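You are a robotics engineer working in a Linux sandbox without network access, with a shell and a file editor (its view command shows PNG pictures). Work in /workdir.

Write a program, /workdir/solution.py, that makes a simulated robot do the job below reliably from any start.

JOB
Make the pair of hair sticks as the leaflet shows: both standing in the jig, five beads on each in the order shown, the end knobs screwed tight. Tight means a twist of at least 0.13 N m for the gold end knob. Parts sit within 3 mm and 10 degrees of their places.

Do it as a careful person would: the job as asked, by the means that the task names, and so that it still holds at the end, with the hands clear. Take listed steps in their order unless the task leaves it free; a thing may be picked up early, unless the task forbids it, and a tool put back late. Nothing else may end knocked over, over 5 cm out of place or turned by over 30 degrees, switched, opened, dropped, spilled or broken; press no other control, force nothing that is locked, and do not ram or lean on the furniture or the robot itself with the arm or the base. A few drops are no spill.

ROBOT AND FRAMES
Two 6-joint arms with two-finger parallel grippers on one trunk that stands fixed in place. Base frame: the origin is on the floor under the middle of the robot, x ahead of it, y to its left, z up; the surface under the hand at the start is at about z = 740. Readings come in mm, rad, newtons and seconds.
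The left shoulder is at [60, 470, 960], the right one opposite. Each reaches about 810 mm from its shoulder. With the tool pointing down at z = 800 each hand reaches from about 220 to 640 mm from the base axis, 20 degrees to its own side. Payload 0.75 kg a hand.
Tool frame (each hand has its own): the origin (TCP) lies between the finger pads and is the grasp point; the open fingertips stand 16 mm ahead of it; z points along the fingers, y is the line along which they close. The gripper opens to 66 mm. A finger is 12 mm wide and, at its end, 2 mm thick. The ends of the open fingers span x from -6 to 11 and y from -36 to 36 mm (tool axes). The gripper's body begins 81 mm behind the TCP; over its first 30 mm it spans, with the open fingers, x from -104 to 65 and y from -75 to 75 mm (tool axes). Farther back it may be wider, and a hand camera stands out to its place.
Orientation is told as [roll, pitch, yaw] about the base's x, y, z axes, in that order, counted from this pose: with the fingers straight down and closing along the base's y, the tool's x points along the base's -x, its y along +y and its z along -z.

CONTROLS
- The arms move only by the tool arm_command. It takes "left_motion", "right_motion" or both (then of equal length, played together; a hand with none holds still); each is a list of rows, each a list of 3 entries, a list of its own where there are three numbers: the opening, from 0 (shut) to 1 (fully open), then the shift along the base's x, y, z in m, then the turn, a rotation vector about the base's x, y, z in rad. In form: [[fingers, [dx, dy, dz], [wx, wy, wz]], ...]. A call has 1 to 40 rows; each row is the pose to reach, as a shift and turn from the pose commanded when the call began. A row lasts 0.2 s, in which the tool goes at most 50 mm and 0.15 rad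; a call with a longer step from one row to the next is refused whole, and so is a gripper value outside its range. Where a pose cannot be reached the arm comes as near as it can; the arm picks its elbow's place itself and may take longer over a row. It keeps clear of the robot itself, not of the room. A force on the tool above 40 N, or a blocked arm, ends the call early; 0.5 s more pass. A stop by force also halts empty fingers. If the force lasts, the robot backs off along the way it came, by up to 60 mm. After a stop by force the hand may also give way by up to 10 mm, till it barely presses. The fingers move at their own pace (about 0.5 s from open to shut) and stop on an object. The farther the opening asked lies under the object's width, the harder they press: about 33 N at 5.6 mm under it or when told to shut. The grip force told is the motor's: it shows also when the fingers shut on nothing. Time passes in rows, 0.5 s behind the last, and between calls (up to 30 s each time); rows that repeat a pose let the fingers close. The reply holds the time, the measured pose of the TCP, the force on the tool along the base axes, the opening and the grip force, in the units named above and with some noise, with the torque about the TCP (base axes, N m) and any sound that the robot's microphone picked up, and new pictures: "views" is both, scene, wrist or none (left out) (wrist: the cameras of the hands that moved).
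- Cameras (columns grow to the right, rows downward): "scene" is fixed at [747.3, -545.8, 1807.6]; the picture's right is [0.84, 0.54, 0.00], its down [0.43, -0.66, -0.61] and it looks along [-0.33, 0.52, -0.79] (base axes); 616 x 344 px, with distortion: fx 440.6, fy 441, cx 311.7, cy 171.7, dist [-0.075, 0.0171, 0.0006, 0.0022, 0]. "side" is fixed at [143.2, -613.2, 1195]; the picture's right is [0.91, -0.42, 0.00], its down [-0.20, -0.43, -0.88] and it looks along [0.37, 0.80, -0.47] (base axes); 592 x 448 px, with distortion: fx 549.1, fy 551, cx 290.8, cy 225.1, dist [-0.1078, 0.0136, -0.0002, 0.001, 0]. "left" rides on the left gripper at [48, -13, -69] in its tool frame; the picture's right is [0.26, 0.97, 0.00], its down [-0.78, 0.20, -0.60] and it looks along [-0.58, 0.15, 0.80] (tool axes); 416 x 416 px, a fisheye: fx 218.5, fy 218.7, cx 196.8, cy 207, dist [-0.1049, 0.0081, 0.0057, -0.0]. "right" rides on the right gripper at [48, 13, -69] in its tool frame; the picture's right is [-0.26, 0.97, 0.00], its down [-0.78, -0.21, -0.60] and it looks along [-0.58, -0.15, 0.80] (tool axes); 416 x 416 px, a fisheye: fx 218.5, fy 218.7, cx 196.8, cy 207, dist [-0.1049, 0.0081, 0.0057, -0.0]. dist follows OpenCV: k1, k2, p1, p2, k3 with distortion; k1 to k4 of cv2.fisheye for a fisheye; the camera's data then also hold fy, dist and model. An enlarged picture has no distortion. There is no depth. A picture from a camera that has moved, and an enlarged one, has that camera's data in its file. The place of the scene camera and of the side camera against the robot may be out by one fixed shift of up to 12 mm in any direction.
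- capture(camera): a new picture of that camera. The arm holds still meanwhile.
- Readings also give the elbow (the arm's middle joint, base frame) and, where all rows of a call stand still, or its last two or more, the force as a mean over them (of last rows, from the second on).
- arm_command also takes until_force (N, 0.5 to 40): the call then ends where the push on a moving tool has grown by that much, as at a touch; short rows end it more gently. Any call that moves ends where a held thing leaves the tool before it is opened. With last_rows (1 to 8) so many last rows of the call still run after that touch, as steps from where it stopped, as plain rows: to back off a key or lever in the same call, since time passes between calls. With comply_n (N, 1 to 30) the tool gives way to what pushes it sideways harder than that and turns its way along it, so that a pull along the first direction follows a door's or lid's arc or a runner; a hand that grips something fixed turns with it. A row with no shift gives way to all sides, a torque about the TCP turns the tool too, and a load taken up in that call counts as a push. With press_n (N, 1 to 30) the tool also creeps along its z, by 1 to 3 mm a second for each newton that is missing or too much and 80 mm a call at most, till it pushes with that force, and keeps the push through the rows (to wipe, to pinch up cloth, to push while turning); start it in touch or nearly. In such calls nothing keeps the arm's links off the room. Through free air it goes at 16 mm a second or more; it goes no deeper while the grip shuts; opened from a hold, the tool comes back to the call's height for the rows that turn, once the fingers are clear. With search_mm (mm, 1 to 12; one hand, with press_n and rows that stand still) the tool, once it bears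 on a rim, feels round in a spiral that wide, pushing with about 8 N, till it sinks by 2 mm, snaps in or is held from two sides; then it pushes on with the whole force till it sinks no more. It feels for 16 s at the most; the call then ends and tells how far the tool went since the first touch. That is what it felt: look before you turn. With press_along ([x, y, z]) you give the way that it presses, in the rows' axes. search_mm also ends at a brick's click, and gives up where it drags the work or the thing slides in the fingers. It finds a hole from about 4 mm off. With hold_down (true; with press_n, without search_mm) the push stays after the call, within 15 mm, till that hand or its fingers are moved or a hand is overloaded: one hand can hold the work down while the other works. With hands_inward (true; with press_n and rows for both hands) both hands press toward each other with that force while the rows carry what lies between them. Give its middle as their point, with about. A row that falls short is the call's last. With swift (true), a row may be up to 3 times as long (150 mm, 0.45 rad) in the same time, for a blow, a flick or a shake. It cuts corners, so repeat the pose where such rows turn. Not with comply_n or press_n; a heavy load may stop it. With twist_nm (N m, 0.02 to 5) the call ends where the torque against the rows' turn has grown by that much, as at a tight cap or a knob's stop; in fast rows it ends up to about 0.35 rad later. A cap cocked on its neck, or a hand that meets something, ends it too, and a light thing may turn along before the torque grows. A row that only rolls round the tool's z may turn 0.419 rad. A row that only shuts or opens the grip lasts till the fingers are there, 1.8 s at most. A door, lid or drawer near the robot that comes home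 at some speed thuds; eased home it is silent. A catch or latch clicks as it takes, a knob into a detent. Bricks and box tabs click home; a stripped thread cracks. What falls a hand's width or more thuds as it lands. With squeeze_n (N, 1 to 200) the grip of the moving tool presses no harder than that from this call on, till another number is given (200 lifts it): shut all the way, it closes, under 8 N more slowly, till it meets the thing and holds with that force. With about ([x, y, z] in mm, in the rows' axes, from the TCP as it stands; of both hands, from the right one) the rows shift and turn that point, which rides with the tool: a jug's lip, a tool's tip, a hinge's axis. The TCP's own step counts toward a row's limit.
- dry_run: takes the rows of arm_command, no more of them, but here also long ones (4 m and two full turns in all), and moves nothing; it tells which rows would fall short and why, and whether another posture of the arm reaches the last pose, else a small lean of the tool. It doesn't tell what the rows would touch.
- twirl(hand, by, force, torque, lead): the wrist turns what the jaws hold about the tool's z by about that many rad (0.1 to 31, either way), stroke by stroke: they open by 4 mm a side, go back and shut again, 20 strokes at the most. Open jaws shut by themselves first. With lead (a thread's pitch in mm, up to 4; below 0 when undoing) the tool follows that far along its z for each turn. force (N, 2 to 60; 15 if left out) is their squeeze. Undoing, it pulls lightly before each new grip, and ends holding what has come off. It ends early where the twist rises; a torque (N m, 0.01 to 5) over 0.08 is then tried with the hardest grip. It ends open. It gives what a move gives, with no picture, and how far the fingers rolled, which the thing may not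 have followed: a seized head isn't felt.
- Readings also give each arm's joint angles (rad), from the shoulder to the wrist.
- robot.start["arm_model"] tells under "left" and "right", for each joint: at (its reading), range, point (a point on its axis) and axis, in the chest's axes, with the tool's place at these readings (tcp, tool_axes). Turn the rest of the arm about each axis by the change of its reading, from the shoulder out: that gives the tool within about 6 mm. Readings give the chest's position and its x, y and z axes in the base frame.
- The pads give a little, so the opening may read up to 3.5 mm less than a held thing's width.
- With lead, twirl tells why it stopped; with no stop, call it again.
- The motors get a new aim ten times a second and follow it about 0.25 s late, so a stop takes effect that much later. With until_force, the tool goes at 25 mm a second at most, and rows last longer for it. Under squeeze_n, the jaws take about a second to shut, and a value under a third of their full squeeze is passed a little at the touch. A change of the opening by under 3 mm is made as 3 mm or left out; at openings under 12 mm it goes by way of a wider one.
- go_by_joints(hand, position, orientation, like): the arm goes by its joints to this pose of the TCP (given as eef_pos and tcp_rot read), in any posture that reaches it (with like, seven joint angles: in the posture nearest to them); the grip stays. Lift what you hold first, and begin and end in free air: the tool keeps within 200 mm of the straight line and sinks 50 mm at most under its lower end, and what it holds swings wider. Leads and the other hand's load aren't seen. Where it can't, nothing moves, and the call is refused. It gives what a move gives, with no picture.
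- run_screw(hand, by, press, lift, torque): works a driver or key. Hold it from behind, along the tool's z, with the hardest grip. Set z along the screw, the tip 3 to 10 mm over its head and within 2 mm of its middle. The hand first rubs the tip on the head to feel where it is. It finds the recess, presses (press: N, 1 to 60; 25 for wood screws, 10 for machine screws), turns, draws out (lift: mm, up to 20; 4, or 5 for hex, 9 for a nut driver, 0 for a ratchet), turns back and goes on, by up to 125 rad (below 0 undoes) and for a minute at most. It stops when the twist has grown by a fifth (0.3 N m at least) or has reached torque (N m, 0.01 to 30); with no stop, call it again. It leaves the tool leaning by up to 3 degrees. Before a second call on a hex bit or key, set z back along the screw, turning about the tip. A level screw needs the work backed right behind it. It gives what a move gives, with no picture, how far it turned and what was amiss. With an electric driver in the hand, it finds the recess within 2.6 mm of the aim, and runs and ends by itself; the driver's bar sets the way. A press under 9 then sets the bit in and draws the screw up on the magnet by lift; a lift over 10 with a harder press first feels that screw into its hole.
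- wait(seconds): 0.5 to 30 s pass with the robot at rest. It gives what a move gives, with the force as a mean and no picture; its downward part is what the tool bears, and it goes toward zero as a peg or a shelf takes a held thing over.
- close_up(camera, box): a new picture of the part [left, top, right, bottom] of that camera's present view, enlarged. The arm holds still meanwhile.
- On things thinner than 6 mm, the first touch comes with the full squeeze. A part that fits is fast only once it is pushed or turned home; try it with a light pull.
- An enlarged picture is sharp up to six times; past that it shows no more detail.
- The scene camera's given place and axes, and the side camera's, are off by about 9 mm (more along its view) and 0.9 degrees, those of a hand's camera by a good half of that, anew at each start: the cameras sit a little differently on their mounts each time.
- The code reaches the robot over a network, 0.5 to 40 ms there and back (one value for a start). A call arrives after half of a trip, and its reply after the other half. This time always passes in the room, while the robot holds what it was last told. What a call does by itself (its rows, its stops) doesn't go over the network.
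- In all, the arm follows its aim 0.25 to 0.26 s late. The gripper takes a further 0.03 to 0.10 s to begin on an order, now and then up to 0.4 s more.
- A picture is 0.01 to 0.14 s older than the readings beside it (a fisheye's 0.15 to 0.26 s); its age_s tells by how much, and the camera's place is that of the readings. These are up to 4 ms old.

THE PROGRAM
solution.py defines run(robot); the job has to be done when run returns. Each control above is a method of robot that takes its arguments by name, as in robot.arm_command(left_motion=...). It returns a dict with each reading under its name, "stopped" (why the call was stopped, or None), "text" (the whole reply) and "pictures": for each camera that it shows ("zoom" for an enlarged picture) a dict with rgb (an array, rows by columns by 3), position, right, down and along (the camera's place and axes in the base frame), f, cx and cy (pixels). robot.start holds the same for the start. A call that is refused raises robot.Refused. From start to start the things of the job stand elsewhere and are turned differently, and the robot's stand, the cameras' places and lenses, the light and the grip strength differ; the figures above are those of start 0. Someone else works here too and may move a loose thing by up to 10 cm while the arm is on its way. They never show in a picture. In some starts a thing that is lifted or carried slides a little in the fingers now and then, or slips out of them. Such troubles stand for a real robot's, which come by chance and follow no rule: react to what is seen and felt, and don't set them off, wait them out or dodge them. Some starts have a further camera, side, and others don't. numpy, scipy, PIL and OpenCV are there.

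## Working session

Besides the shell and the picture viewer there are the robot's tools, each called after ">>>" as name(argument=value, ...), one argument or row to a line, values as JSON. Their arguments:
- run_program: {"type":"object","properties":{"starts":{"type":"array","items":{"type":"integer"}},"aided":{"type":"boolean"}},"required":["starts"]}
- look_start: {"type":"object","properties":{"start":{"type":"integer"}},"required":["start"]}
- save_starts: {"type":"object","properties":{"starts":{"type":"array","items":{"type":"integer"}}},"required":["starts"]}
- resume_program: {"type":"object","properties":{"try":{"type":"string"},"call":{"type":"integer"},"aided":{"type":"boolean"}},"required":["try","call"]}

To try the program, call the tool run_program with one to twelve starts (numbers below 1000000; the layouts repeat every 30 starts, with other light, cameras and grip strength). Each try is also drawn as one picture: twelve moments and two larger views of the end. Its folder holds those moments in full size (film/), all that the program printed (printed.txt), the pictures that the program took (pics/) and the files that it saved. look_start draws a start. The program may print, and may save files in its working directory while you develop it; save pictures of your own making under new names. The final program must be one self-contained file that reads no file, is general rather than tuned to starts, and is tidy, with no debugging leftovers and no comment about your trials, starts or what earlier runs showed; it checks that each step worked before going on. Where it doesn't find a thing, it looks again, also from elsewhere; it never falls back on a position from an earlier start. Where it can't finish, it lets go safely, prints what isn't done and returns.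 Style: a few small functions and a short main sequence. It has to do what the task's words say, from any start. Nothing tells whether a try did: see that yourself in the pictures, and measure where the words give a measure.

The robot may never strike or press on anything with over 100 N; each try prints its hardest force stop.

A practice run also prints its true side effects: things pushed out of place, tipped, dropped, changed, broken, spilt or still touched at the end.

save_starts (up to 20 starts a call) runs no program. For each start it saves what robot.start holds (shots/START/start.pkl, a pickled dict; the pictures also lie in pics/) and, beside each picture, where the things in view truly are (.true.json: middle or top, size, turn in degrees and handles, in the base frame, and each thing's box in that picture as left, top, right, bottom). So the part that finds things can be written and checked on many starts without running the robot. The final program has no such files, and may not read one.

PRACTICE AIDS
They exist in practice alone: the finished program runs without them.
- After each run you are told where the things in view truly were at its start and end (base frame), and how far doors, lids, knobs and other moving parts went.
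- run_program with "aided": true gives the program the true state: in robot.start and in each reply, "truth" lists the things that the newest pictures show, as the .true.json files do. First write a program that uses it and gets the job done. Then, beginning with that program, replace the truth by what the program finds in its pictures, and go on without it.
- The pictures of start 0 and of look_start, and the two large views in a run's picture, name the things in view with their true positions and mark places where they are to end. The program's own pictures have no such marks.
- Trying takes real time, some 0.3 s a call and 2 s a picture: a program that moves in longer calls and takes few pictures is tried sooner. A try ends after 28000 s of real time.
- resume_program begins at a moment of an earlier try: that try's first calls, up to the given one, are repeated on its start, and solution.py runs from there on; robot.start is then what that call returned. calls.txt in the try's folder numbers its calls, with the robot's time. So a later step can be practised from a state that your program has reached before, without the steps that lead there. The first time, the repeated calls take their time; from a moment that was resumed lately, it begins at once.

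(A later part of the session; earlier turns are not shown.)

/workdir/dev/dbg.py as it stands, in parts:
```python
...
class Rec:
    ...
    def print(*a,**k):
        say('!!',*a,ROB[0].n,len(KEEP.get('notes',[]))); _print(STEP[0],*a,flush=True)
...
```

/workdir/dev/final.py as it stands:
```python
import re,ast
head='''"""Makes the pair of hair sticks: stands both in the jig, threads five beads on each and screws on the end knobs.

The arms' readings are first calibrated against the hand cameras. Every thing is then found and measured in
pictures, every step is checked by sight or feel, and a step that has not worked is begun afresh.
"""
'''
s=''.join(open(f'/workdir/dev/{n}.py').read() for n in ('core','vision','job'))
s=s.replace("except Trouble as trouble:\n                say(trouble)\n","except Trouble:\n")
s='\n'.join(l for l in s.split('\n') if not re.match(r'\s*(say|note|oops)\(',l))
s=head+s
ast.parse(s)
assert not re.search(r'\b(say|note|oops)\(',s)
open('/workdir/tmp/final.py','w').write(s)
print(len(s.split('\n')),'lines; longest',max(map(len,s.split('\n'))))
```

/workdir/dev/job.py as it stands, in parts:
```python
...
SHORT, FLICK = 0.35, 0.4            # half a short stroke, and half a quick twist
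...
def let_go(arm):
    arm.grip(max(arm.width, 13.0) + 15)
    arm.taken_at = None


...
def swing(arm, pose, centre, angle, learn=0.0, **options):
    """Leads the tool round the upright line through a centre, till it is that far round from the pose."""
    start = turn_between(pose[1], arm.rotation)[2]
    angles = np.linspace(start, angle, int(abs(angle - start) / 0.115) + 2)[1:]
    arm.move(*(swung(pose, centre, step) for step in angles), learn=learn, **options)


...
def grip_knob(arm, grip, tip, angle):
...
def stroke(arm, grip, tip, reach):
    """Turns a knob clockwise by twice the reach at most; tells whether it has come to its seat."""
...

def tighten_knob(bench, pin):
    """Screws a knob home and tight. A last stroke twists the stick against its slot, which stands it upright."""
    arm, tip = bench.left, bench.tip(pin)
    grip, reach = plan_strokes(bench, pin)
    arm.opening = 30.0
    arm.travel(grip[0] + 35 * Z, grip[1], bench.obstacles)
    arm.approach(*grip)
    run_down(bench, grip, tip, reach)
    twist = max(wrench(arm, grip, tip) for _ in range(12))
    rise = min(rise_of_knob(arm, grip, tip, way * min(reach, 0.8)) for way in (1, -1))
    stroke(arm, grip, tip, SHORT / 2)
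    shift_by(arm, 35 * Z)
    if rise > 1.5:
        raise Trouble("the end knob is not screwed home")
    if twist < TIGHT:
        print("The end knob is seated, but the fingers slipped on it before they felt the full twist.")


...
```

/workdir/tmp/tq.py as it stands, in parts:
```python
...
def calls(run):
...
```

```bash
cd /workdir && cp dev/job.py dev/job_082.py && python3 - <<'EOF'
p='/workdir/dev/job.py'; s=open(p).read()
def rep(a,b):
    global s
    assert s.count(a)==1,(a,s.count(a)); s=s.replace(a,b)
rep('''def tighten_knob(bench, pin):
    """Screws a knob home and tight. A last stroke twists the stick against its slot, which stands it upright."""
''','''def stand_upright(arm, grip, tip):
    """Twists a stick by its tight knob against the walls of its slot, which stands it upright."""
    grip_knob(arm, grip, tip, SHORT / 2)
    swing(arm, grip, tip, -SHORT / 2)
    let_go(arm)


def tighten_knob(bench, pin):
    """Screws a knob home and tight."""
''')
rep("    stroke(arm, grip, tip, SHORT / 2)\n","    stand_upright(arm, grip, tip)\n")
open(p,'w').write(s)
EOF
python3 dev/final.py && cp tmp/final.py solution.py && cp tmp/final.py tmp/final_083.py && diff tmp/final_082.py solution.py; sed -n '/    def follow(self/,/    def [a-eg-z]/p' solution.py | head -40; ls runs | grep -E "start3[3-9]"
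```

```text
1682 lines; longest 119
1575a1576,1582
> def stand_upright(arm, grip, tip):
>     """Twists a stick by its tight knob against the walls of its slot, which stands it upright."""
>     grip_knob(arm, grip, tip, SHORT / 2)
>     swing(arm, grip, tip, -SHORT / 2)
>     let_go(arm)
> 
> 
1577c1584
<     """Screws a knob home and tight. A last stroke twists the stick against its slot, which stands it upright."""
---
>     """Screws a knob home and tight."""
1586c1593
<     stroke(arm, grip, tip, SHORT / 2)
---
>     stand_upright(arm, grip, tip)
    def follow(self, path, learn=0.5, **options):
        """Leads the joints along a path of true angles, then eases off so that they stay there."""
        path, aims, ways = np.array(path) - self.offsets, [], np.zeros(6)
        for last, joints in zip([self.joints, *path], path):
            ways = np.clip(ways + (joints - last) / 0.001, -1, 1)
            aims.append(self.aim_for(joints, ways))
        self.send(aims + [aims[-1]] * 2 + [self.aim_for(path[-1], np.zeros(6))] * 3, **options)
        (wanted, wanted_axes), (position, axes) = self.forward(path[-1]), self.forward(self.joints)
        self.trim += learn * np.clip(np.r_[wanted - position, turn_between(axes, wanted_axes)],
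                                     -TRIM_STEP, TRIM_STEP)

    def route(self, poses, step):
041_start38
```

>>> run_program(
  starts=[332,336,340,343,348,351,354,355,357,359],
)

```text
start 332: the program ran to its end; ended at 2792 s after 1207 calls; force stops 0; side effects: none; picture: runs/083_start332/film.png
truly, at the start (base frame, mm): brown hair stick middle [338.0, 302.0, 764.0], turned 0.0 degrees; gold spacer bead middle [391.0, -170.0, 748.0], turned -82.0 degrees; pink barrel bead middle [328.0, -86.0, 751.0], turned -82.0 degrees; white pearl bead middle [447.0, -208.0, 752.0], turned -82.0 degrees; teal faceted bead middle [384.0, -124.0, 751.0], turned -82.0 degrees; purple drum bead middle [348.0, -222.0, 749.0], turned -82.0 degrees; brown hair stick middle [386.0, 302.0, 764.0], turned 0.0 degrees; gold spacer bead middle [427.0, -71.0, 748.0], turned -82.0 degrees; pink barrel bead middle [397.0, -215.0, 751.0], turned -82.0 degrees; white pearl bead middle [335.0, -131.0, 752.0], turned -82.0 degrees; teal faceted bead middle [341.0, -177.0, 751.0], turned -82.0 degrees; purple drum bead middle [434.0, -117.0, 749.0], turned -82.0 degrees; gold end knob middle [493.0, 346.0, 757.0], turned 69.0 degrees; gold end knob middle [495.0, 277.0, 757.0], turned -92.0 degrees; orange barrel bead middle [377.0, -79.0, 751.0], turned -82.0 degrees; bead tray middle [387.0, -147.0, 744.0], turned -82.0 degrees
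truly, at the end (base frame, mm): brown hair stick middle [422.0, 40.0, 841.0], turned 86.0 degrees; gold spacer bead middle [422.0, 40.0, 871.0], turned -155.0 degrees; pink barrel bead middle [422.0, 40.0, 883.0], turned -119.0 degrees; white pearl bead middle [422.0, 40.0, 898.0], turned -116.0 degrees; teal faceted bead middle [422.0, 120.0, 913.0], turned -96.0 degrees; purple drum bead middle [422.0, 40.0, 925.0], turned -135.0 degrees; brown hair stick middle [422.0, 120.0, 841.0], turned 86.0 degrees; gold spacer bead middle [422.0, 120.0, 871.0], turned -117.0 degrees; pink barrel bead middle [422.0, 120.0, 883.0], turned -62.0 degrees; white pearl bead middle [422.0, 120.0, 898.0], turned -89.0 degrees; teal faceted bead middle [422.0, 40.0, 913.0], turned -126.0 degrees; purple drum bead middle [422.0, 120.0, 925.0], turned -109.0 degrees; gold end knob middle [422.0, 120.0, 941.0], turned 36.0 degrees; gold end knob middle [422.0, 40.0, 941.0], turned -70.0 degrees; green faceted bead middle [440.0, -163.0, 751.0], turned -82.0 degrees; bead tray middle [387.0, -148.0, 744.0], turned -82.0 degrees

start 336: the program ran to its end; ended at 2386 s after 1001 calls; force stops 0; side effects: none; picture: runs/083_start336/film.png
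truly, at the start (base frame, mm): brown hair stick middle [338.0, 402.0, 764.0], turned 0.0 degrees; gold spacer bead middle [399.0, -112.0, 748.0], turned -109.0 degrees; pink barrel bead middle [382.0, -9.0, 751.0], turned -109.0 degrees; white pearl bead middle [431.0, -172.0, 752.0], turned -109.0 degrees; teal faceted bead middle [414.0, -69.0, 751.0], turned -109.0 degrees; purple drum bead middle [336.0, -139.0, 749.0], turned -109.0 degrees; brown hair stick middle [386.0, 402.0, 764.0], turned 0.0 degrees; gold spacer bead middle [476.0, -42.0, 748.0], turned -109.0 degrees; pink barrel bead middle [383.0, -155.0, 751.0], turned -109.0 degrees; white pearl bead middle [367.0, -52.0, 752.0], turned -109.0 degrees; teal faceted bead middle [351.0, -96.0, 751.0], turned -109.0 degrees; purple drum bead middle [461.0, -85.0, 749.0], turned -109.0 degrees; gold end knob middle [492.0, 424.0, 757.0], turned -90.0 degrees; gold end knob middle [485.0, 382.0, 757.0], turned -85.0 degrees; orange barrel bead middle [429.0, -25.0, 751.0], turned -109.0 degrees; bead tray middle [406.0, -90.0, 744.0], turned -109.0 degrees
truly, at the end (base frame, mm): brown hair stick middle [422.0, 220.0, 841.0], turned 86.0 degrees; gold spacer bead middle [421.0, 140.0, 871.0], turned -135.0 degrees; pink barrel bead middle [422.0, 139.0, 883.0], turned -125.0 degrees; white pearl bead middle [422.0, 139.0, 898.0], turned -99.0 degrees; teal faceted bead middle [422.0, 220.0, 913.0], turned -86.0 degrees; purple drum bead middle [422.0, 220.0, 925.0], turned -110.0 degrees; brown hair stick middle [422.0, 140.0, 841.0], turned 86.0 degrees; gold spacer bead middle [422.0, 220.0, 871.0], turned -109.0 degrees; pink barrel bead middle [422.0, 220.0, 883.0], turned -53.0 degrees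; white pearl bead middle [422.0, 220.0, 898.0], turned -112.0 degrees; teal faceted bead middle [422.0, 139.0, 913.0], turned -127.0 degrees; purple drum bead middle [422.0, 139.0, 925.0], turned -136.0 degrees; gold end knob middle [422.0, 139.0, 941.0], turned 141.0 degrees; gold end knob middle [422.0, 220.0, 941.0], turned -76.0 degrees; bandana middle [440.0, -390.0, 744.0], its own corners [[242.0, -486.0, 740.0], [495.0, -406.0, 744.0], [645.0, -340.0, 741.0], [335.0, -471.0, 741.0]], 60% lying open; green faceted bead middle [446.0, -129.0, 751.0], turned -109.0 degrees

start 340: the program ran to its end; ended at 2844 s after 1240 calls; force stops 0; side effects: none; picture: runs/083_start340/film.png
truly, at the start (base frame, mm): brown hair stick middle [338.0, 302.0, 764.0], turned 0.0 degrees; gold spacer bead middle [370.0, -228.0, 748.0], turned -110.0 degrees; pink barrel bead middle [355.0, -125.0, 751.0], turned -110.0 degrees; white pearl bead middle [401.0, -289.0, 752.0], turned -110.0 degrees; teal faceted bead middle [386.0, -185.0, 751.0], turned -110.0 degrees; purple drum bead middle [308.0, -254.0, 749.0], turned -110.0 degrees; brown hair stick middle [386.0, 302.0, 764.0], turned 0.0 degrees; gold spacer bead middle [449.0, -159.0, 748.0], turned -110.0 degrees; pink barrel bead middle [354.0, -271.0, 751.0], turned -110.0 degrees; white pearl bead middle [339.0, -168.0, 752.0], turned -110.0 degrees; teal faceted bead middle [323.0, -211.0, 751.0], turned -110.0 degrees; purple drum bead middle [433.0, -202.0, 749.0], turned -110.0 degrees; gold end knob middle [488.0, 331.0, 757.0], turned -91.0 degrees; gold end knob middle [497.0, 277.0, 757.0], turned -90.0 degrees; orange barrel bead middle [402.0, -142.0, 751.0], turned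 -110.0 degrees; bead tray middle [378.0, -207.0, 744.0], turned -110.0 degrees
truly, at the end (base frame, mm): brown hair stick middle [422.0, 120.0, 841.0], turned 86.0 degrees; gold spacer bead middle [422.0, 40.0, 871.0], turned -145.0 degrees; pink barrel bead middle [422.0, 120.0, 883.0], turned -125.0 degrees; white pearl bead middle [421.0, 40.0, 898.0], turned -108.0 degrees; teal faceted bead middle [422.0, 40.0, 913.0], turned -121.0 degrees; purple drum bead middle [422.0, 40.0, 925.0], turned -159.0 degrees; brown hair stick middle [422.0, 40.0, 841.0], turned 86.0 degrees; gold spacer bead middle [422.0, 120.0, 871.0], turned -125.0 degrees; pink barrel bead middle [422.0, 40.0, 883.0], turned -73.0 degrees; white pearl bead middle [422.0, 120.0, 898.0], turned -111.0 degrees; teal faceted bead middle [422.0, 120.0, 913.0], turned -125.0 degrees; purple drum bead middle [421.0, 120.0, 925.0], turned -106.0 degrees; gold end knob middle [422.0, 120.0, 941.0], turned 119.0 degrees; gold end knob middle [422.0, 40.0, 941.0], turned -52.0 degrees; green faceted bead middle [418.0, -246.0, 751.0], turned -110.0 degrees; bead tray middle [378.0, -207.0, 744.0], turned -110.0 degrees

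start 343: the program ran to its end; ended at 2707 s after 1174 calls; force stops 0; side effects: none; picture: runs/083_start343/film.png
truly, at the start (base frame, mm): brown hair stick middle [338.0, 302.0, 764.0], turned 0.0 degrees; gold spacer bead middle [398.0, -214.0, 748.0], turned -81.0 degrees; pink barrel bead middle [334.0, -132.0, 751.0], turned -81.0 degrees; white pearl bead middle [455.0, -252.0, 752.0], turned -81.0 degrees; teal faceted bead middle [391.0, -169.0, 751.0], turned -81.0 degrees; purple drum bead middle [357.0, -268.0, 749.0], turned -81.0 degrees; brown hair stick middle [386.0, 302.0, 764.0], turned 0.0 degrees; gold spacer bead middle [433.0, -116.0, 748.0], turned -81.0 degrees; pink barrel bead middle [406.0, -260.0, 751.0], turned -81.0 degrees; white pearl bead middle [342.0, -177.0, 752.0], turned -81.0 degrees; teal faceted bead middle [349.0, -223.0, 751.0], turned -81.0 degrees; purple drum bead middle [440.0, -161.0, 749.0], turned -81.0 degrees; gold end knob middle [448.0, 373.0, 748.0], turned 140.0 degrees; gold end knob middle [493.0, 274.0, 757.0], turned -93.0 degrees; orange barrel bead middle [384.0, -124.0, 751.0], turned -81.0 degrees; bead tray middle [395.0, -192.0, 744.0], turned -81.0 degrees
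truly, at the end (base frame, mm): brown hair stick middle [422.0, 40.0, 841.0], turned 86.0 degrees; gold spacer bead middle [422.0, 39.0, 871.0], turned 31.0 degrees; pink barrel bead middle [421.0, 120.0, 883.0], turned -100.0 degrees; white pearl bead middle [421.0, 120.0, 898.0], turned -91.0 degrees; teal faceted bead middle [421.0, 39.0, 913.0], turned -94.0 degrees; purple drum bead middle [422.0, 120.0, 926.0], turned -56.0 degrees; brown hair stick middle [422.0, 120.0, 841.0], turned 86.0 degrees; gold spacer bead middle [421.0, 120.0, 871.0], turned -136.0 degrees; pink barrel bead middle [422.0, 39.0, 883.0], turned -84.0 degrees; white pearl bead middle [422.0, 39.0, 898.0], turned -123.0 degrees; teal faceted bead middle [421.0, 120.0, 913.0], turned -128.0 degrees; purple drum bead middle [421.0, 39.0, 925.0], turned -129.0 degrees; gold end knob middle [422.0, 39.0, 941.0], turned 21.0 degrees; gold end knob middle [422.0, 120.0, 941.0], turned -47.0 degrees; bead tray middle [395.0, -192.0, 744.0], turned -81.0 degrees; green faceted bead middle [448.0, -206.0, 751.0], turned -81.0 degrees
Trying again: the purple bead is not where it was thought to be.

start 348: the program ran to its end; ended at 2698 s after 1149 calls; force stops 0; side effects: none; picture: runs/083_start348/film.png
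truly, at the start (base frame, mm): brown hair stick middle [388.0, 352.0, 764.0], turned 0.0 degrees; gold spacer bead middle [438.0, -181.0, 748.0], turned -94.0 degrees; pink barrel bead middle [394.0, -86.0, 751.0], turned -94.0 degrees; white pearl bead middle [486.0, -230.0, 752.0], turned -94.0 degrees; teal faceted bead middle [441.0, -135.0, 751.0], turned -94.0 degrees; purple drum bead middle [386.0, -224.0, 749.0], turned -94.0 degrees; brown hair stick middle [436.0, 352.0, 764.0], turned 0.0 degrees; gold spacer bead middle [494.0, -92.0, 748.0], turned -94.0 degrees; pink barrel bead middle [436.0, -227.0, 751.0], turned -94.0 degrees; white pearl bead middle [391.0, -132.0, 752.0], turned -94.0 degrees; teal faceted bead middle [389.0, -178.0, 751.0], turned -94.0 degrees; purple drum bead middle [491.0, -138.0, 749.0], turned -94.0 degrees; gold end knob middle [539.0, 379.0, 757.0], turned -100.0 degrees; gold end knob middle [541.0, 318.0, 757.0], turned -90.0 degrees; orange barrel bead middle [444.0, -89.0, 751.0], turned -94.0 degrees; bead tray middle [440.0, -158.0, 744.0], turned -94.0 degrees
truly, at the end (base frame, mm): brown hair stick middle [472.0, 170.0, 841.0], turned 86.0 degrees; gold spacer bead middle [472.0, 90.0, 871.0], turned -143.0 degrees; pink barrel bead middle [472.0, 90.0, 883.0], turned -107.0 degrees; white pearl bead middle [472.0, 170.0, 898.0], turned -103.0 degrees; teal faceted bead middle [472.0, 169.0, 913.0], turned -93.0 degrees; purple drum bead middle [472.0, 170.0, 925.0], turned -91.0 degrees; brown hair stick middle [472.0, 90.0, 841.0], turned 86.0 degrees; gold spacer bead middle [472.0, 170.0, 871.0], turned -143.0 degrees; pink barrel bead middle [472.0, 170.0, 883.0], turned -70.0 degrees; white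 pearl bead middle [472.0, 89.0, 898.0], turned -110.0 degrees; teal faceted bead middle [472.0, 89.0, 913.0], turned -110.0 degrees; purple drum bead middle [471.0, 89.0, 925.0], turned -101.0 degrees; gold end knob middle [472.0, 89.0, 941.0], turned 139.0 degrees; gold end knob middle [472.0, 170.0, 941.0], turned -77.0 degrees; bandana middle [490.0, -440.0, 744.0], its own corners [[292.0, -536.0, 740.0], [545.0, -456.0, 744.0], [695.0, -390.0, 741.0], [385.0, -521.0, 741.0]], 60% lying open; bead tray middle [440.0, -158.0, 744.0], turned -94.0 degrees

start 351: the program ran to its end; ended at 2764 s after 1224 calls; force stops 0; side effects: none; picture: runs/083_start351/film.png
truly, at the start (base frame, mm): brown hair stick middle [338.0, 302.0, 764.0], turned 0.0 degrees; gold spacer bead middle [361.0, -193.0, 748.0], turned -107.0 degrees; pink barrel bead middle [340.0, -91.0, 751.0], turned -107.0 degrees; white pearl bead middle [396.0, -252.0, 752.0], turned -107.0 degrees; teal faceted bead middle [375.0, -149.0, 751.0], turned -107.0 degrees; purple drum bead middle [300.0, -223.0, 749.0], turned -107.0 degrees; brown hair stick middle [386.0, 302.0, 764.0], turned 0.0 degrees; gold spacer bead middle [436.0, -119.0, 748.0], turned -107.0 degrees; pink barrel bead middle [348.0, -237.0, 751.0], turned -107.0 degrees; white pearl bead middle [327.0, -135.0, 752.0], turned -107.0 degrees; teal faceted bead middle [313.0, -179.0, 751.0], turned -107.0 degrees; purple drum bead middle [422.0, -163.0, 749.0], turned -107.0 degrees; gold end knob middle [492.0, 324.0, 757.0], turned -90.0 degrees; gold end knob middle [491.0, 269.0, 757.0], turned -90.0 degrees; orange barrel bead middle [388.0, -105.0, 751.0], turned -107.0 degrees; bead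 tray middle [368.0, -171.0, 744.0], turned -107.0 degrees
truly, at the end (base frame, mm): brown hair stick middle [422.0, 120.0, 841.0], turned 86.0 degrees; gold spacer bead middle [422.0, 41.0, 871.0], turned -153.0 degrees; pink barrel bead middle [422.0, 121.0, 883.0], turned -129.0 degrees; white pearl bead middle [422.0, 121.0, 898.0], turned -104.0 degrees; teal faceted bead middle [422.0, 121.0, 913.0], turned -119.0 degrees; purple drum bead middle [422.0, 41.0, 925.0], turned -175.0 degrees; brown hair stick middle [422.0, 40.0, 841.0], turned 86.0 degrees; gold spacer bead middle [422.0, 121.0, 871.0], turned -140.0 degrees; pink barrel bead middle [422.0, 41.0, 883.0], turned -104.0 degrees; white pearl bead middle [422.0, 41.0, 898.0], turned -143.0 degrees; teal faceted bead middle [422.0, 41.0, 913.0], turned -138.0 degrees; purple drum bead middle [422.0, 121.0, 925.0], turned -116.0 degrees; gold end knob middle [422.0, 40.0, 941.0], turned 131.0 degrees; gold end knob middle [422.0, 121.0, 941.0], turned -90.0 degrees; green faceted bead middle [409.0, -207.0, 751.0], turned -107.0 degrees; bead tray middle [368.0, -171.0, 744.0], turned -107.0 degrees

start 354: the program ran to its end; ended at 2487 s after 1037 calls; force stops 0; side effects: none; picture: runs/083_start354/film.png
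truly, at the start (base frame, mm): brown hair stick middle [288.0, 352.0, 764.0], turned 0.0 degrees; gold spacer bead middle [325.0, -155.0, 748.0], turned -71.0 degrees; pink barrel bead middle [249.0, -84.0, 751.0], turned -71.0 degrees; white pearl bead middle [387.0, -183.0, 752.0], turned -71.0 degrees; teal faceted bead middle [311.0, -111.0, 751.0], turned -71.0 degrees; purple drum bead middle [293.0, -214.0, 749.0], turned -71.0 degrees; brown hair stick middle [336.0, 352.0, 764.0], turned 0.0 degrees; gold spacer bead middle [344.0, -52.0, 748.0], turned -71.0 degrees; pink barrel bead middle [340.0, -199.0, 751.0], turned -71.0 degrees; white pearl bead middle [263.0, -127.0, 752.0], turned -71.0 degrees; teal faceted bead middle [278.0, -171.0, 751.0], turned -71.0 degrees; purple drum bead middle [358.0, -95.0, 749.0], turned -71.0 degrees; gold end knob middle [442.0, 374.0, 757.0], turned -90.0 degrees; gold end knob middle [441.0, 322.0, 757.0], turned -90.0 degrees; orange barrel bead middle [296.0, -68.0, 751.0], turned -71.0 degrees; bead tray middle [318.0, -133.0, 744.0], turned -71.0 degrees
truly, at the end (base frame, mm): brown hair stick middle [372.0, 90.0, 841.0], turned 86.0 degrees; gold spacer bead middle [372.0, 89.0, 871.0], turned -81.0 degrees; pink barrel bead middle [372.0, 89.0, 883.0], turned -9.0 degrees; white pearl bead middle [373.0, 170.0, 898.0], turned 109.0 degrees; teal faceted bead middle [373.0, 170.0, 913.0], turned -95.0 degrees; purple drum bead middle [373.0, 170.0, 925.0], turned 103.0 degrees; brown hair stick middle [372.0, 170.0, 841.0], turned 86.0 degrees; gold spacer bead middle [373.0, 170.0, 871.0], turned -81.0 degrees; pink barrel bead middle [373.0, 170.0, 883.0], turned 12.0 degrees; white pearl bead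 middle [372.0, 89.0, 898.0], turned -34.0 degrees; teal faceted bead middle [372.0, 89.0, 913.0], turned -66.0 degrees; purple drum bead middle [372.0, 89.0, 925.0], turned -87.0 degrees; gold end knob middle [372.0, 90.0, 941.0], turned 126.0 degrees; gold end knob middle [372.0, 169.0, 941.0], turned -48.0 degrees; bandana middle [390.0, -440.0, 744.0], its own corners [[192.0, -536.0, 740.0], [445.0, -456.0, 744.0], [595.0, -390.0, 741.0], [285.0, -521.0, 741.0]], 60% lying open; green faceted bead middle [379.0, -138.0, 751.0], turned -71.0 degrees

start 355: the program ran to its end; ended at 3028 s after 1300 calls; force stops 0; side effects: none; picture: runs/083_start355/film.png
truly, at the start (base frame, mm): brown hair stick middle [438.0, 302.0, 764.0], turned 0.0 degrees; gold spacer bead middle [444.0, -195.0, 748.0], turned -96.0 degrees; pink barrel bead middle [404.0, -98.0, 751.0], turned -96.0 degrees; white pearl bead middle [489.0, -246.0, 752.0], turned -96.0 degrees; teal faceted bead middle [449.0, -149.0, 751.0], turned -96.0 degrees; purple drum bead middle [389.0, -235.0, 749.0], turned -96.0 degrees; brown hair stick middle [486.0, 302.0, 764.0], turned 0.0 degrees; gold spacer bead middle [504.0, -109.0, 748.0], turned -96.0 degrees; pink barrel bead middle [439.0, -241.0, 751.0], turned -96.0 degrees; white pearl bead middle [399.0, -144.0, 752.0], turned -96.0 degrees; teal faceted bead middle [394.0, -189.0, 751.0], turned -96.0 degrees; purple drum bead middle [499.0, -155.0, 749.0], turned -96.0 degrees; gold end knob middle [592.0, 324.0, 757.0], turned -90.0 degrees; gold end knob middle [596.0, 274.0, 757.0], turned -100.0 degrees; orange barrel bead middle [454.0, -104.0, 751.0], turned -96.0 degrees; bead tray middle [446.0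, -172.0, 744.0], turned -96.0 degrees
truly, at the end (base frame, mm): brown hair stick middle [522.0, 40.0, 841.0], turned 87.0 degrees; gold spacer bead middle [522.0, 40.0, 871.0], turned -164.0 degrees; pink barrel bead middle [522.0, 41.0, 883.0], turned -111.0 degrees; white pearl bead middle [522.0, 120.0, 898.0], turned -94.0 degrees; teal faceted bead middle [522.0, 120.0, 913.0], turned -59.0 degrees; purple drum bead middle [522.0, 41.0, 925.0], turned -160.0 degrees; brown hair stick middle [522.0, 120.0, 841.0], turned 86.0 degrees; gold spacer bead middle [522.0, 120.0, 871.0], turned -143.0 degrees; pink barrel bead middle [522.0, 120.0, 883.0], turned -84.0 degrees; white pearl bead middle [522.0, 41.0, 898.0], turned -149.0 degrees; teal faceted bead middle [522.0, 41.0, 913.0], turned -149.0 degrees; purple drum bead middle [522.0, 120.0, 925.0], turned -99.0 degrees; gold end knob middle [522.0, 120.0, 941.0], turned 158.0 degrees; gold end knob middle [522.0, 40.0, 941.0], turned -56.0 degrees; bead tray middle [447.0, -172.0, 744.0], turned -96.0 degrees; green faceted bead middle [494.0, -201.0, 751.0], turned -96.0 degrees

start 357: the program ran to its end; ended at 2523 s after 1075 calls; force stops 0; side effects: none; picture: runs/083_start357/film.png
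truly, at the start (base frame, mm): brown hair stick middle [338.0, 352.0, 764.0], turned 0.0 degrees; gold spacer bead middle [376.0, -151.0, 748.0], turned -117.0 degrees; pink barrel bead middle [372.0, -46.0, 751.0], turned -117.0 degrees; white pearl bead middle [400.0, -214.0, 752.0], turned -117.0 degrees; teal faceted bead middle [397.0, -110.0, 751.0], turned -117.0 degrees; purple drum bead middle [311.0, -170.0, 749.0], turned -117.0 degrees; brown hair stick middle [386.0, 352.0, 764.0], turned 0.0 degrees; gold spacer bead middle [462.0, -91.0, 748.0], turned -117.0 degrees; pink barrel bead middle [355.0, -192.0, 751.0], turned -117.0 degrees; white pearl bead middle [352.0, -87.0, 752.0], turned -117.0 degrees; teal faceted bead middle [331.0, -129.0, 751.0], turned -117.0 degrees; purple drum bead middle [441.0, -132.0, 749.0], turned -117.0 degrees; gold end knob middle [492.0, 374.0, 757.0], turned -90.0 degrees; gold end knob middle [497.0, 321.0, 757.0], turned -93.0 degrees; orange barrel bead middle [417.0, -69.0, 751.0], turned -117.0 degrees; bead tray middle [386.0, -130.0, 744.0], turned -117.0 degrees
truly, at the end (base frame, mm): brown hair stick middle [422.0, 90.0, 841.0], turned 86.0 degrees; gold spacer bead middle [422.0, 90.0, 871.0], turned -158.0 degrees; pink barrel bead middle [422.0, 90.0, 883.0], turned -158.0 degrees; white pearl bead middle [422.0, 90.0, 898.0], turned -134.0 degrees; teal faceted bead middle [422.0, 170.0, 913.0], turned -93.0 degrees; purple drum bead middle [422.0, 90.0, 925.0], turned -155.0 degrees; brown hair stick middle [422.0, 170.0, 841.0], turned 89.0 degrees; gold spacer bead middle [422.0, 170.0, 871.0], turned -100.0 degrees; pink barrel bead middle [422.0, 170.0, 883.0], turned -45.0 degrees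; white pearl bead middle [422.0, 170.0, 898.0], turned -98.0 degrees; teal faceted bead middle [422.0, 90.0, 913.0], turned -157.0 degrees; purple drum bead middle [423.0, 170.0, 925.0], turned -102.0 degrees; gold end knob middle [422.0, 170.0, 941.0], turned 156.0 degrees; gold end knob middle [422.0, 90.0, 941.0], turned -51.0 degrees; bandana middle [440.0, -440.0, 744.0], its own corners [[242.0, -536.0, 740.0], [495.0, -456.0, 744.0], [645.0, -390.0, 741.0], [335.0, -521.0, 741.0]], 60% lying open; green faceted bead middle [421.0, -174.0, 751.0], turned -116.0 degrees
The end knob is seated, but the fingers slipped on it before they felt the full twist.

start 359: the program ran to its end; ended at 2473 s after 1048 calls; force stops 0; side effects: none; picture: runs/083_start359/film.png
truly, at the start (base frame, mm): brown hair stick middle [288.0, 302.0, 764.0], turned 0.0 degrees; gold spacer bead middle [299.0, -155.0, 748.0], turned -118.0 degrees; pink barrel bead middle [298.0, -51.0, 751.0], turned -118.0 degrees; white pearl bead middle [321.0, -219.0, 752.0], turned -118.0 degrees; teal faceted bead middle [320.0, -115.0, 751.0], turned -118.0 degrees; purple drum bead middle [233.0, -172.0, 749.0], turned -118.0 degrees; brown hair stick middle [336.0, 302.0, 764.0], turned 0.0 degrees; gold spacer bead middle [386.0, -98.0, 748.0], turned -118.0 degrees; pink barrel bead middle [277.0, -196.0, 751.0], turned -118.0 degrees; white pearl bead middle [276.0, -91.0, 752.0], turned -118.0 degrees; teal faceted bead middle [255.0, -132.0, 751.0], turned -118.0 degrees; purple drum bead middle [364.0, -138.0, 749.0], turned -118.0 degrees; gold end knob middle [447.0, 317.0, 757.0], turned -87.0 degrees; gold end knob middle [442.0, 276.0, 757.0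], turned -90.0 degrees; orange barrel bead middle [342.0, -74.0, 751.0], turned -118.0 degrees; bead tray middle [310.0, -135.0, 744.0], turned -118.0 degrees
truly, at the end (base frame, mm): brown hair stick middle [372.0, 40.0, 841.0], turned 86.0 degrees; gold spacer bead middle [372.0, 41.0, 871.0], turned 75.0 degrees; pink barrel bead middle [372.0, 41.0, 883.0], turned -132.0 degrees; white pearl bead middle [372.0, 41.0, 898.0], turned -117.0 degrees; teal faceted bead middle [372.0, 41.0, 913.0], turned -118.0 degrees; purple drum bead middle [372.0, 40.0, 925.0], turned -34.0 degrees; brown hair stick middle [372.0, 120.0, 841.0], turned 86.0 degrees; gold spacer bead middle [373.0, 120.0, 871.0], turned -156.0 degrees; pink barrel bead middle [373.0, 120.0, 883.0], turned -156.0 degrees; white pearl bead middle [373.0, 120.0, 898.0], turned -112.0 degrees; teal faceted bead middle [373.0, 120.0, 913.0], turned -105.0 degrees; purple drum bead middle [372.0, 120.0, 925.0], turned -163.0 degrees; gold end knob middle [372.0, 41.0, 941.0], turned 133.0 degrees; gold end knob middle [372.0, 120.0, 941.0], turned -47.0 degrees; green faceted bead middle [344.0, -180.0, 751.0], turned -118.0 degrees; bandana middle [390.0, -490.0, 744.0], its own corners [[192.0, -586.0, 740.0], [445.0, -506.0, 744.0], [595.0, -440.0, 741.0], [285.0, -571.0, 741.0]], 60% lying open
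The end knob is seated, but the fingers slipped on it before they felt the full twist.
```

```bash
cd /workdir && cmp solution.py tmp/final_083.py && python3 - <<'EOF'
for s in ('357','359','354'):
    L=[l.split() for l in open(f'/workdir/runs/083_start{s}/calls.txt')]
    t=[float(l[1]) for l in L]; k=[l[3] for l in L]
    idx=[i for i in range(len(L)-5) if all(k[i+j]=='close_up' for j in range(5)) and k[i+5]!='close_up']
    idx=idx[-2:]
    for n,i in enumerate(idx):
        end=len(L) if n else next(j for j in range(i+60,len(L)) if k[j]=='capture')
        if s!='354' or n: print(s,n,i+1,end,' '.join(f"{t[j]-t[j-1]:.1f}{'' if k[j]=='arm_command' else 'c'}" for j in range(i+5,end)),'\n')
EOF
```

```text
357 0 683 876 1.8 2.6 2.0 2.3 2.9 2.6 0.1c 0.1c 2.7 1.4 2.6 5.9 1.8 2.5 1.8 2.3 1.8 2.4 1.7 2.3 1.8 2.6 4.1 1.4 6.9 1.4 6.6 1.3 7.8 1.4 6.5 1.4 7.0 1.3 6.6 1.4 7.8 1.1 6.6 1.3 9.0 1.4 6.6 1.3 9.4 1.3 6.6 1.4 7.4 1.3 6.6 1.4 6.9 1.4 6.6 1.3 10.6 1.4 6.5 1.4 7.8 1.3 6.6 1.4 7.3 1.4 6.6 1.3 8.2 1.4 5.7 1.4 5.0 1.3 4.0 1.3 3.0 1.3 3.0 1.3 3.0 1.3 3.0 1.3 2.6 1.4 2.5 1.8 2.4 1.3 4.2 1.3 3.0 1.3 2.8 1.3 2.6 1.8 2.3 1.8 2.3 1.4 4.9 1.4 2.9 1.4 2.4 1.3 2.6 1.7 2.4 1.8 2.3 1.3 1.2 1.1 2.0 1.7 2.4 1.7 2.4 1.7 2.4 1.7 2.4 1.3 2.0 1.4 2.9 1.4 1.9 1.4 2.9 1.4 1.9 1.4 2.9 1.4 2.0 1.3 3.0 1.3 2.0 1.1 3.0 1.3 2.0 1.3 3.0 1.3 2.0 1.3 3.0 1.3 2.0 1.3 3.0 1.4 1.9 1.4 2.9 1.4 1.9 1.4 2.9 1.4 1.9 1.4 2.9 1.4 1.9 1.4 3.7 1.4 0.0c 0.2c 1.3 4.4 1.3 0.0c 0.2c 1.5 3.4 1.3 2.4 1.1 2.6 5.3 2.6 

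357 1 905 1075 1.8 2.3 2.0 1.7 2.6 1.9 2.8 2.9 2.6 0.0c 0.2c 2.7 1.4 2.5 6.3 1.7 2.5 4.2 1.4 6.9 1.4 6.6 1.3 9.4 1.4 6.5 1.4 6.6 1.3 6.6 1.4 6.5 1.2 6.6 1.3 8.6 1.6 6.6 1.3 7.0 1.3 6.6 1.4 6.9 1.4 6.6 1.3 6.6 1.4 6.6 1.3 7.8 1.3 6.6 1.4 8.6 1.3 6.6 1.3 6.6 1.4 6.5 1.4 7.0 1.3 5.8 1.4 5.7 1.4 4.0 1.3 3.0 1.1 3.0 1.3 3.8 1.3 3.0 1.3 3.8 1.3 3.0 1.3 1.2 1.3 2.0 1.7 2.2 1.4 1.1 1.3 2.0 1.7 2.4 1.7 2.4 1.7 2.4 1.8 2.3 1.8 2.3 1.4 1.9 1.4 2.9 1.4 1.9 1.4 2.9 1.4 2.0 1.3 3.0 1.3 2.0 1.3 3.0 1.3 2.0 1.3 3.0 1.3 2.0 1.4 2.9 1.4 1.9 1.4 2.9 1.4 1.9 1.4 2.9 1.4 1.9 1.4 2.9 1.4 1.9 1.2 2.9 1.4 1.9 1.4 3.0 1.3 1.9 1.4 3.8 1.3 0.1c 0.1c 1.6 4.3 1.4 0.0c 0.2c 1.5 3.4 1.3 2.4 1.3 2.6 4.2 5.6 

359 0 668 853 1.8 2.3 1.7 2.3 2.0 2.5 2.9 2.5 0.0c 0.1c 2.7 1.3 2.6 5.0 1.7 2.5 1.7 2.3 1.7 2.5 1.8 2.5 1.7 2.3 4.1 1.7 2.5 1.8 2.5 1.7 2.5 1.7 2.5 1.3 8.2 1.1 6.5 1.3 9.0 1.1 6.5 1.4 8.9 1.3 6.6 1.2 7.8 1.3 6.5 1.8 2.3 1.3 7.3 1.3 6.6 1.5 7.7 1.3 6.6 1.3 7.3 1.3 6.6 1.3 9.3 1.3 6.6 1.3 8.5 1.3 6.6 1.3 6.9 1.3 6.6 1.3 6.5 1.3 6.6 1.3 6.5 1.4 5.7 1.3 6.5 1.3 4.0 1.3 3.3 1.3 2.9 1.3 3.3 1.3 3.0 1.3 1.9 1.3 2.4 1.7 2.3 1.7 2.5 1.7 2.5 1.8 2.3 1.7 2.5 1.3 1.5 1.3 2.2 1.7 2.3 1.7 2.5 1.3 1.9 1.4 2.9 1.3 1.9 1.3 2.9 1.3 2.0 1.3 2.9 1.3 1.9 1.3 2.9 1.4 1.9 1.3 2.9 1.3 1.9 1.3 2.9 1.3 2.0 1.3 2.9 1.3 1.9 1.3 3.0 1.3 1.9 1.3 2.9 1.3 1.9 1.3 2.9 1.3 1.9 1.3 3.0 1.3 1.9 1.5 3.7 1.3 0.0c 0.2c 1.5 4.3 1.3 0.0c 0.1c 1.5 3.3 1.3 2.4 1.3 2.5 4.1 2.8 

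359 1 879 1048 1.8 2.3 1.7 2.4 1.9 2.5 2.9 2.5 0.0c 0.1c 2.8 1.3 2.5 6.1 1.7 2.6 4.1 1.3 10.5 1.3 6.6 1.3 9.8 1.3 6.5 1.3 9.8 1.1 6.5 1.3 9.8 1.3 6.5 1.3 7.4 1.5 6.5 1.4 8.9 1.1 6.6 1.3 9.7 1.3 6.6 1.3 6.9 1.3 6.6 1.3 9.3 1.3 6.6 1.3 10.5 1.3 6.6 1.3 8.5 1.4 6.5 1.3 8.2 1.3 5.7 1.3 6.5 1.3 4.0 1.3 3.7 1.3 2.9 1.3 3.8 1.3 2.9 1.3 4.9 1.3 2.9 1.7 1.2 1.1 1.9 1.7 2.3 1.7 2.6 1.7 2.3 1.7 2.3 1.3 1.2 1.4 1.9 1.7 2.3 1.7 2.3 1.3 2.0 1.3 2.9 1.3 1.9 1.3 3.0 1.3 1.9 1.3 2.9 1.3 1.9 1.3 2.9 1.3 2.0 1.3 2.9 1.3 1.9 1.5 2.9 1.3 2.0 1.3 2.9 1.3 2.0 1.3 3.0 1.3 1.9 1.3 2.9 1.7 1.9 1.4 2.9 1.3 1.9 1.3 2.9 1.3 2.0 1.3 3.7 1.3 0.0c 0.1c 1.5 4.3 1.4 0.0c 0.1c 1.5 3.3 1.3 2.3 1.3 2.5 4.2 4.3 

354 1 867 1037 1.8 2.3 1.8 1.7 2.6 1.9 2.7 3.0 2.5 0.1c 0.1c 2.8 1.3 2.5 6.4 1.8 2.3 1.7 2.4 4.1 1.4 7.7 1.4 6.5 1.6 9.7 1.4 6.5 1.4 6.9 1.4 6.5 1.4 10.1 1.4 6.5 1.4 8.5 1.4 6.5 1.4 10.6 1.3 6.6 1.3 7.8 1.3 6.6 1.3 7.8 1.1 6.6 1.3 7.0 1.3 6.6 1.3 7.8 1.3 6.6 1.3 8.2 1.3 6.6 1.3 10.2 1.1 5.8 1.5 6.1 1.4 3.9 1.4 2.9 1.3 3.0 1.3 3.8 1.1 2.9 1.4 3.7 1.3 3.0 1.3 1.1 1.6 1.7 1.8 2.3 1.7 2.6 1.7 2.6 1.7 2.3 1.4 1.2 1.3 2.0 1.7 2.3 1.4 1.9 1.3 3.0 1.3 2.0 1.5 2.9 1.4 1.9 1.3 3.0 1.3 1.9 1.4 2.9 1.4 1.9 1.3 3.0 1.3 2.0 1.1 3.0 1.3 1.9 1.4 2.9 1.3 2.0 1.3 3.0 1.3 1.9 1.4 2.9 1.4 1.9 1.3 3.0 1.3 1.9 1.4 2.9 1.3 2.0 1.3 3.8 1.3 0.0c 0.1c 1.6 4.4 1.3 0.0c 0.2c 1.5 3.4 1.3 2.2 1.3 2.5 4.2 4.8 
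```

```bash
cd /workdir && cmp solution.py runs/083_start359/solution.py && echo "same as tested" && python3 -c "import solution; print(callable(solution.run))" && grep -nE "open\(|pickle|truth|say\(|note\(|imwrite|imread" solution.py; grep -n "print(" solution.py; rm -rf __pycache__
```

```text
same as tested
True
1598:        print("The end knob is seated, but the fingers slipped on it before they felt the full twist.")
1652:            print(f"Trying again: {trouble}.")
1679:        print("Not done: clearing the hands.")
1681:        print(f"Not done: {name}.")
```

View /workdir/runs/083_start357/film.png

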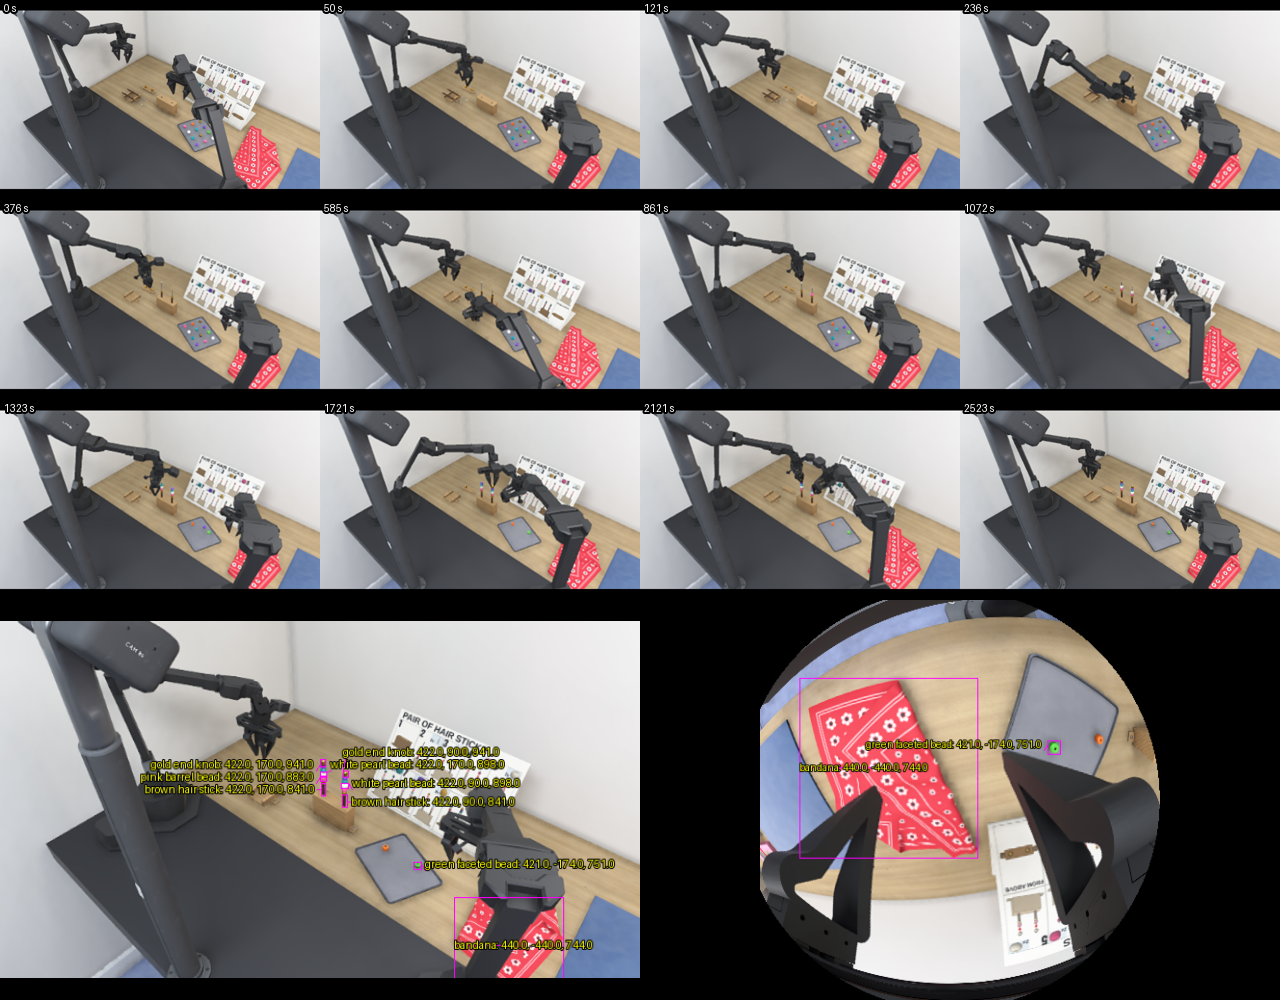

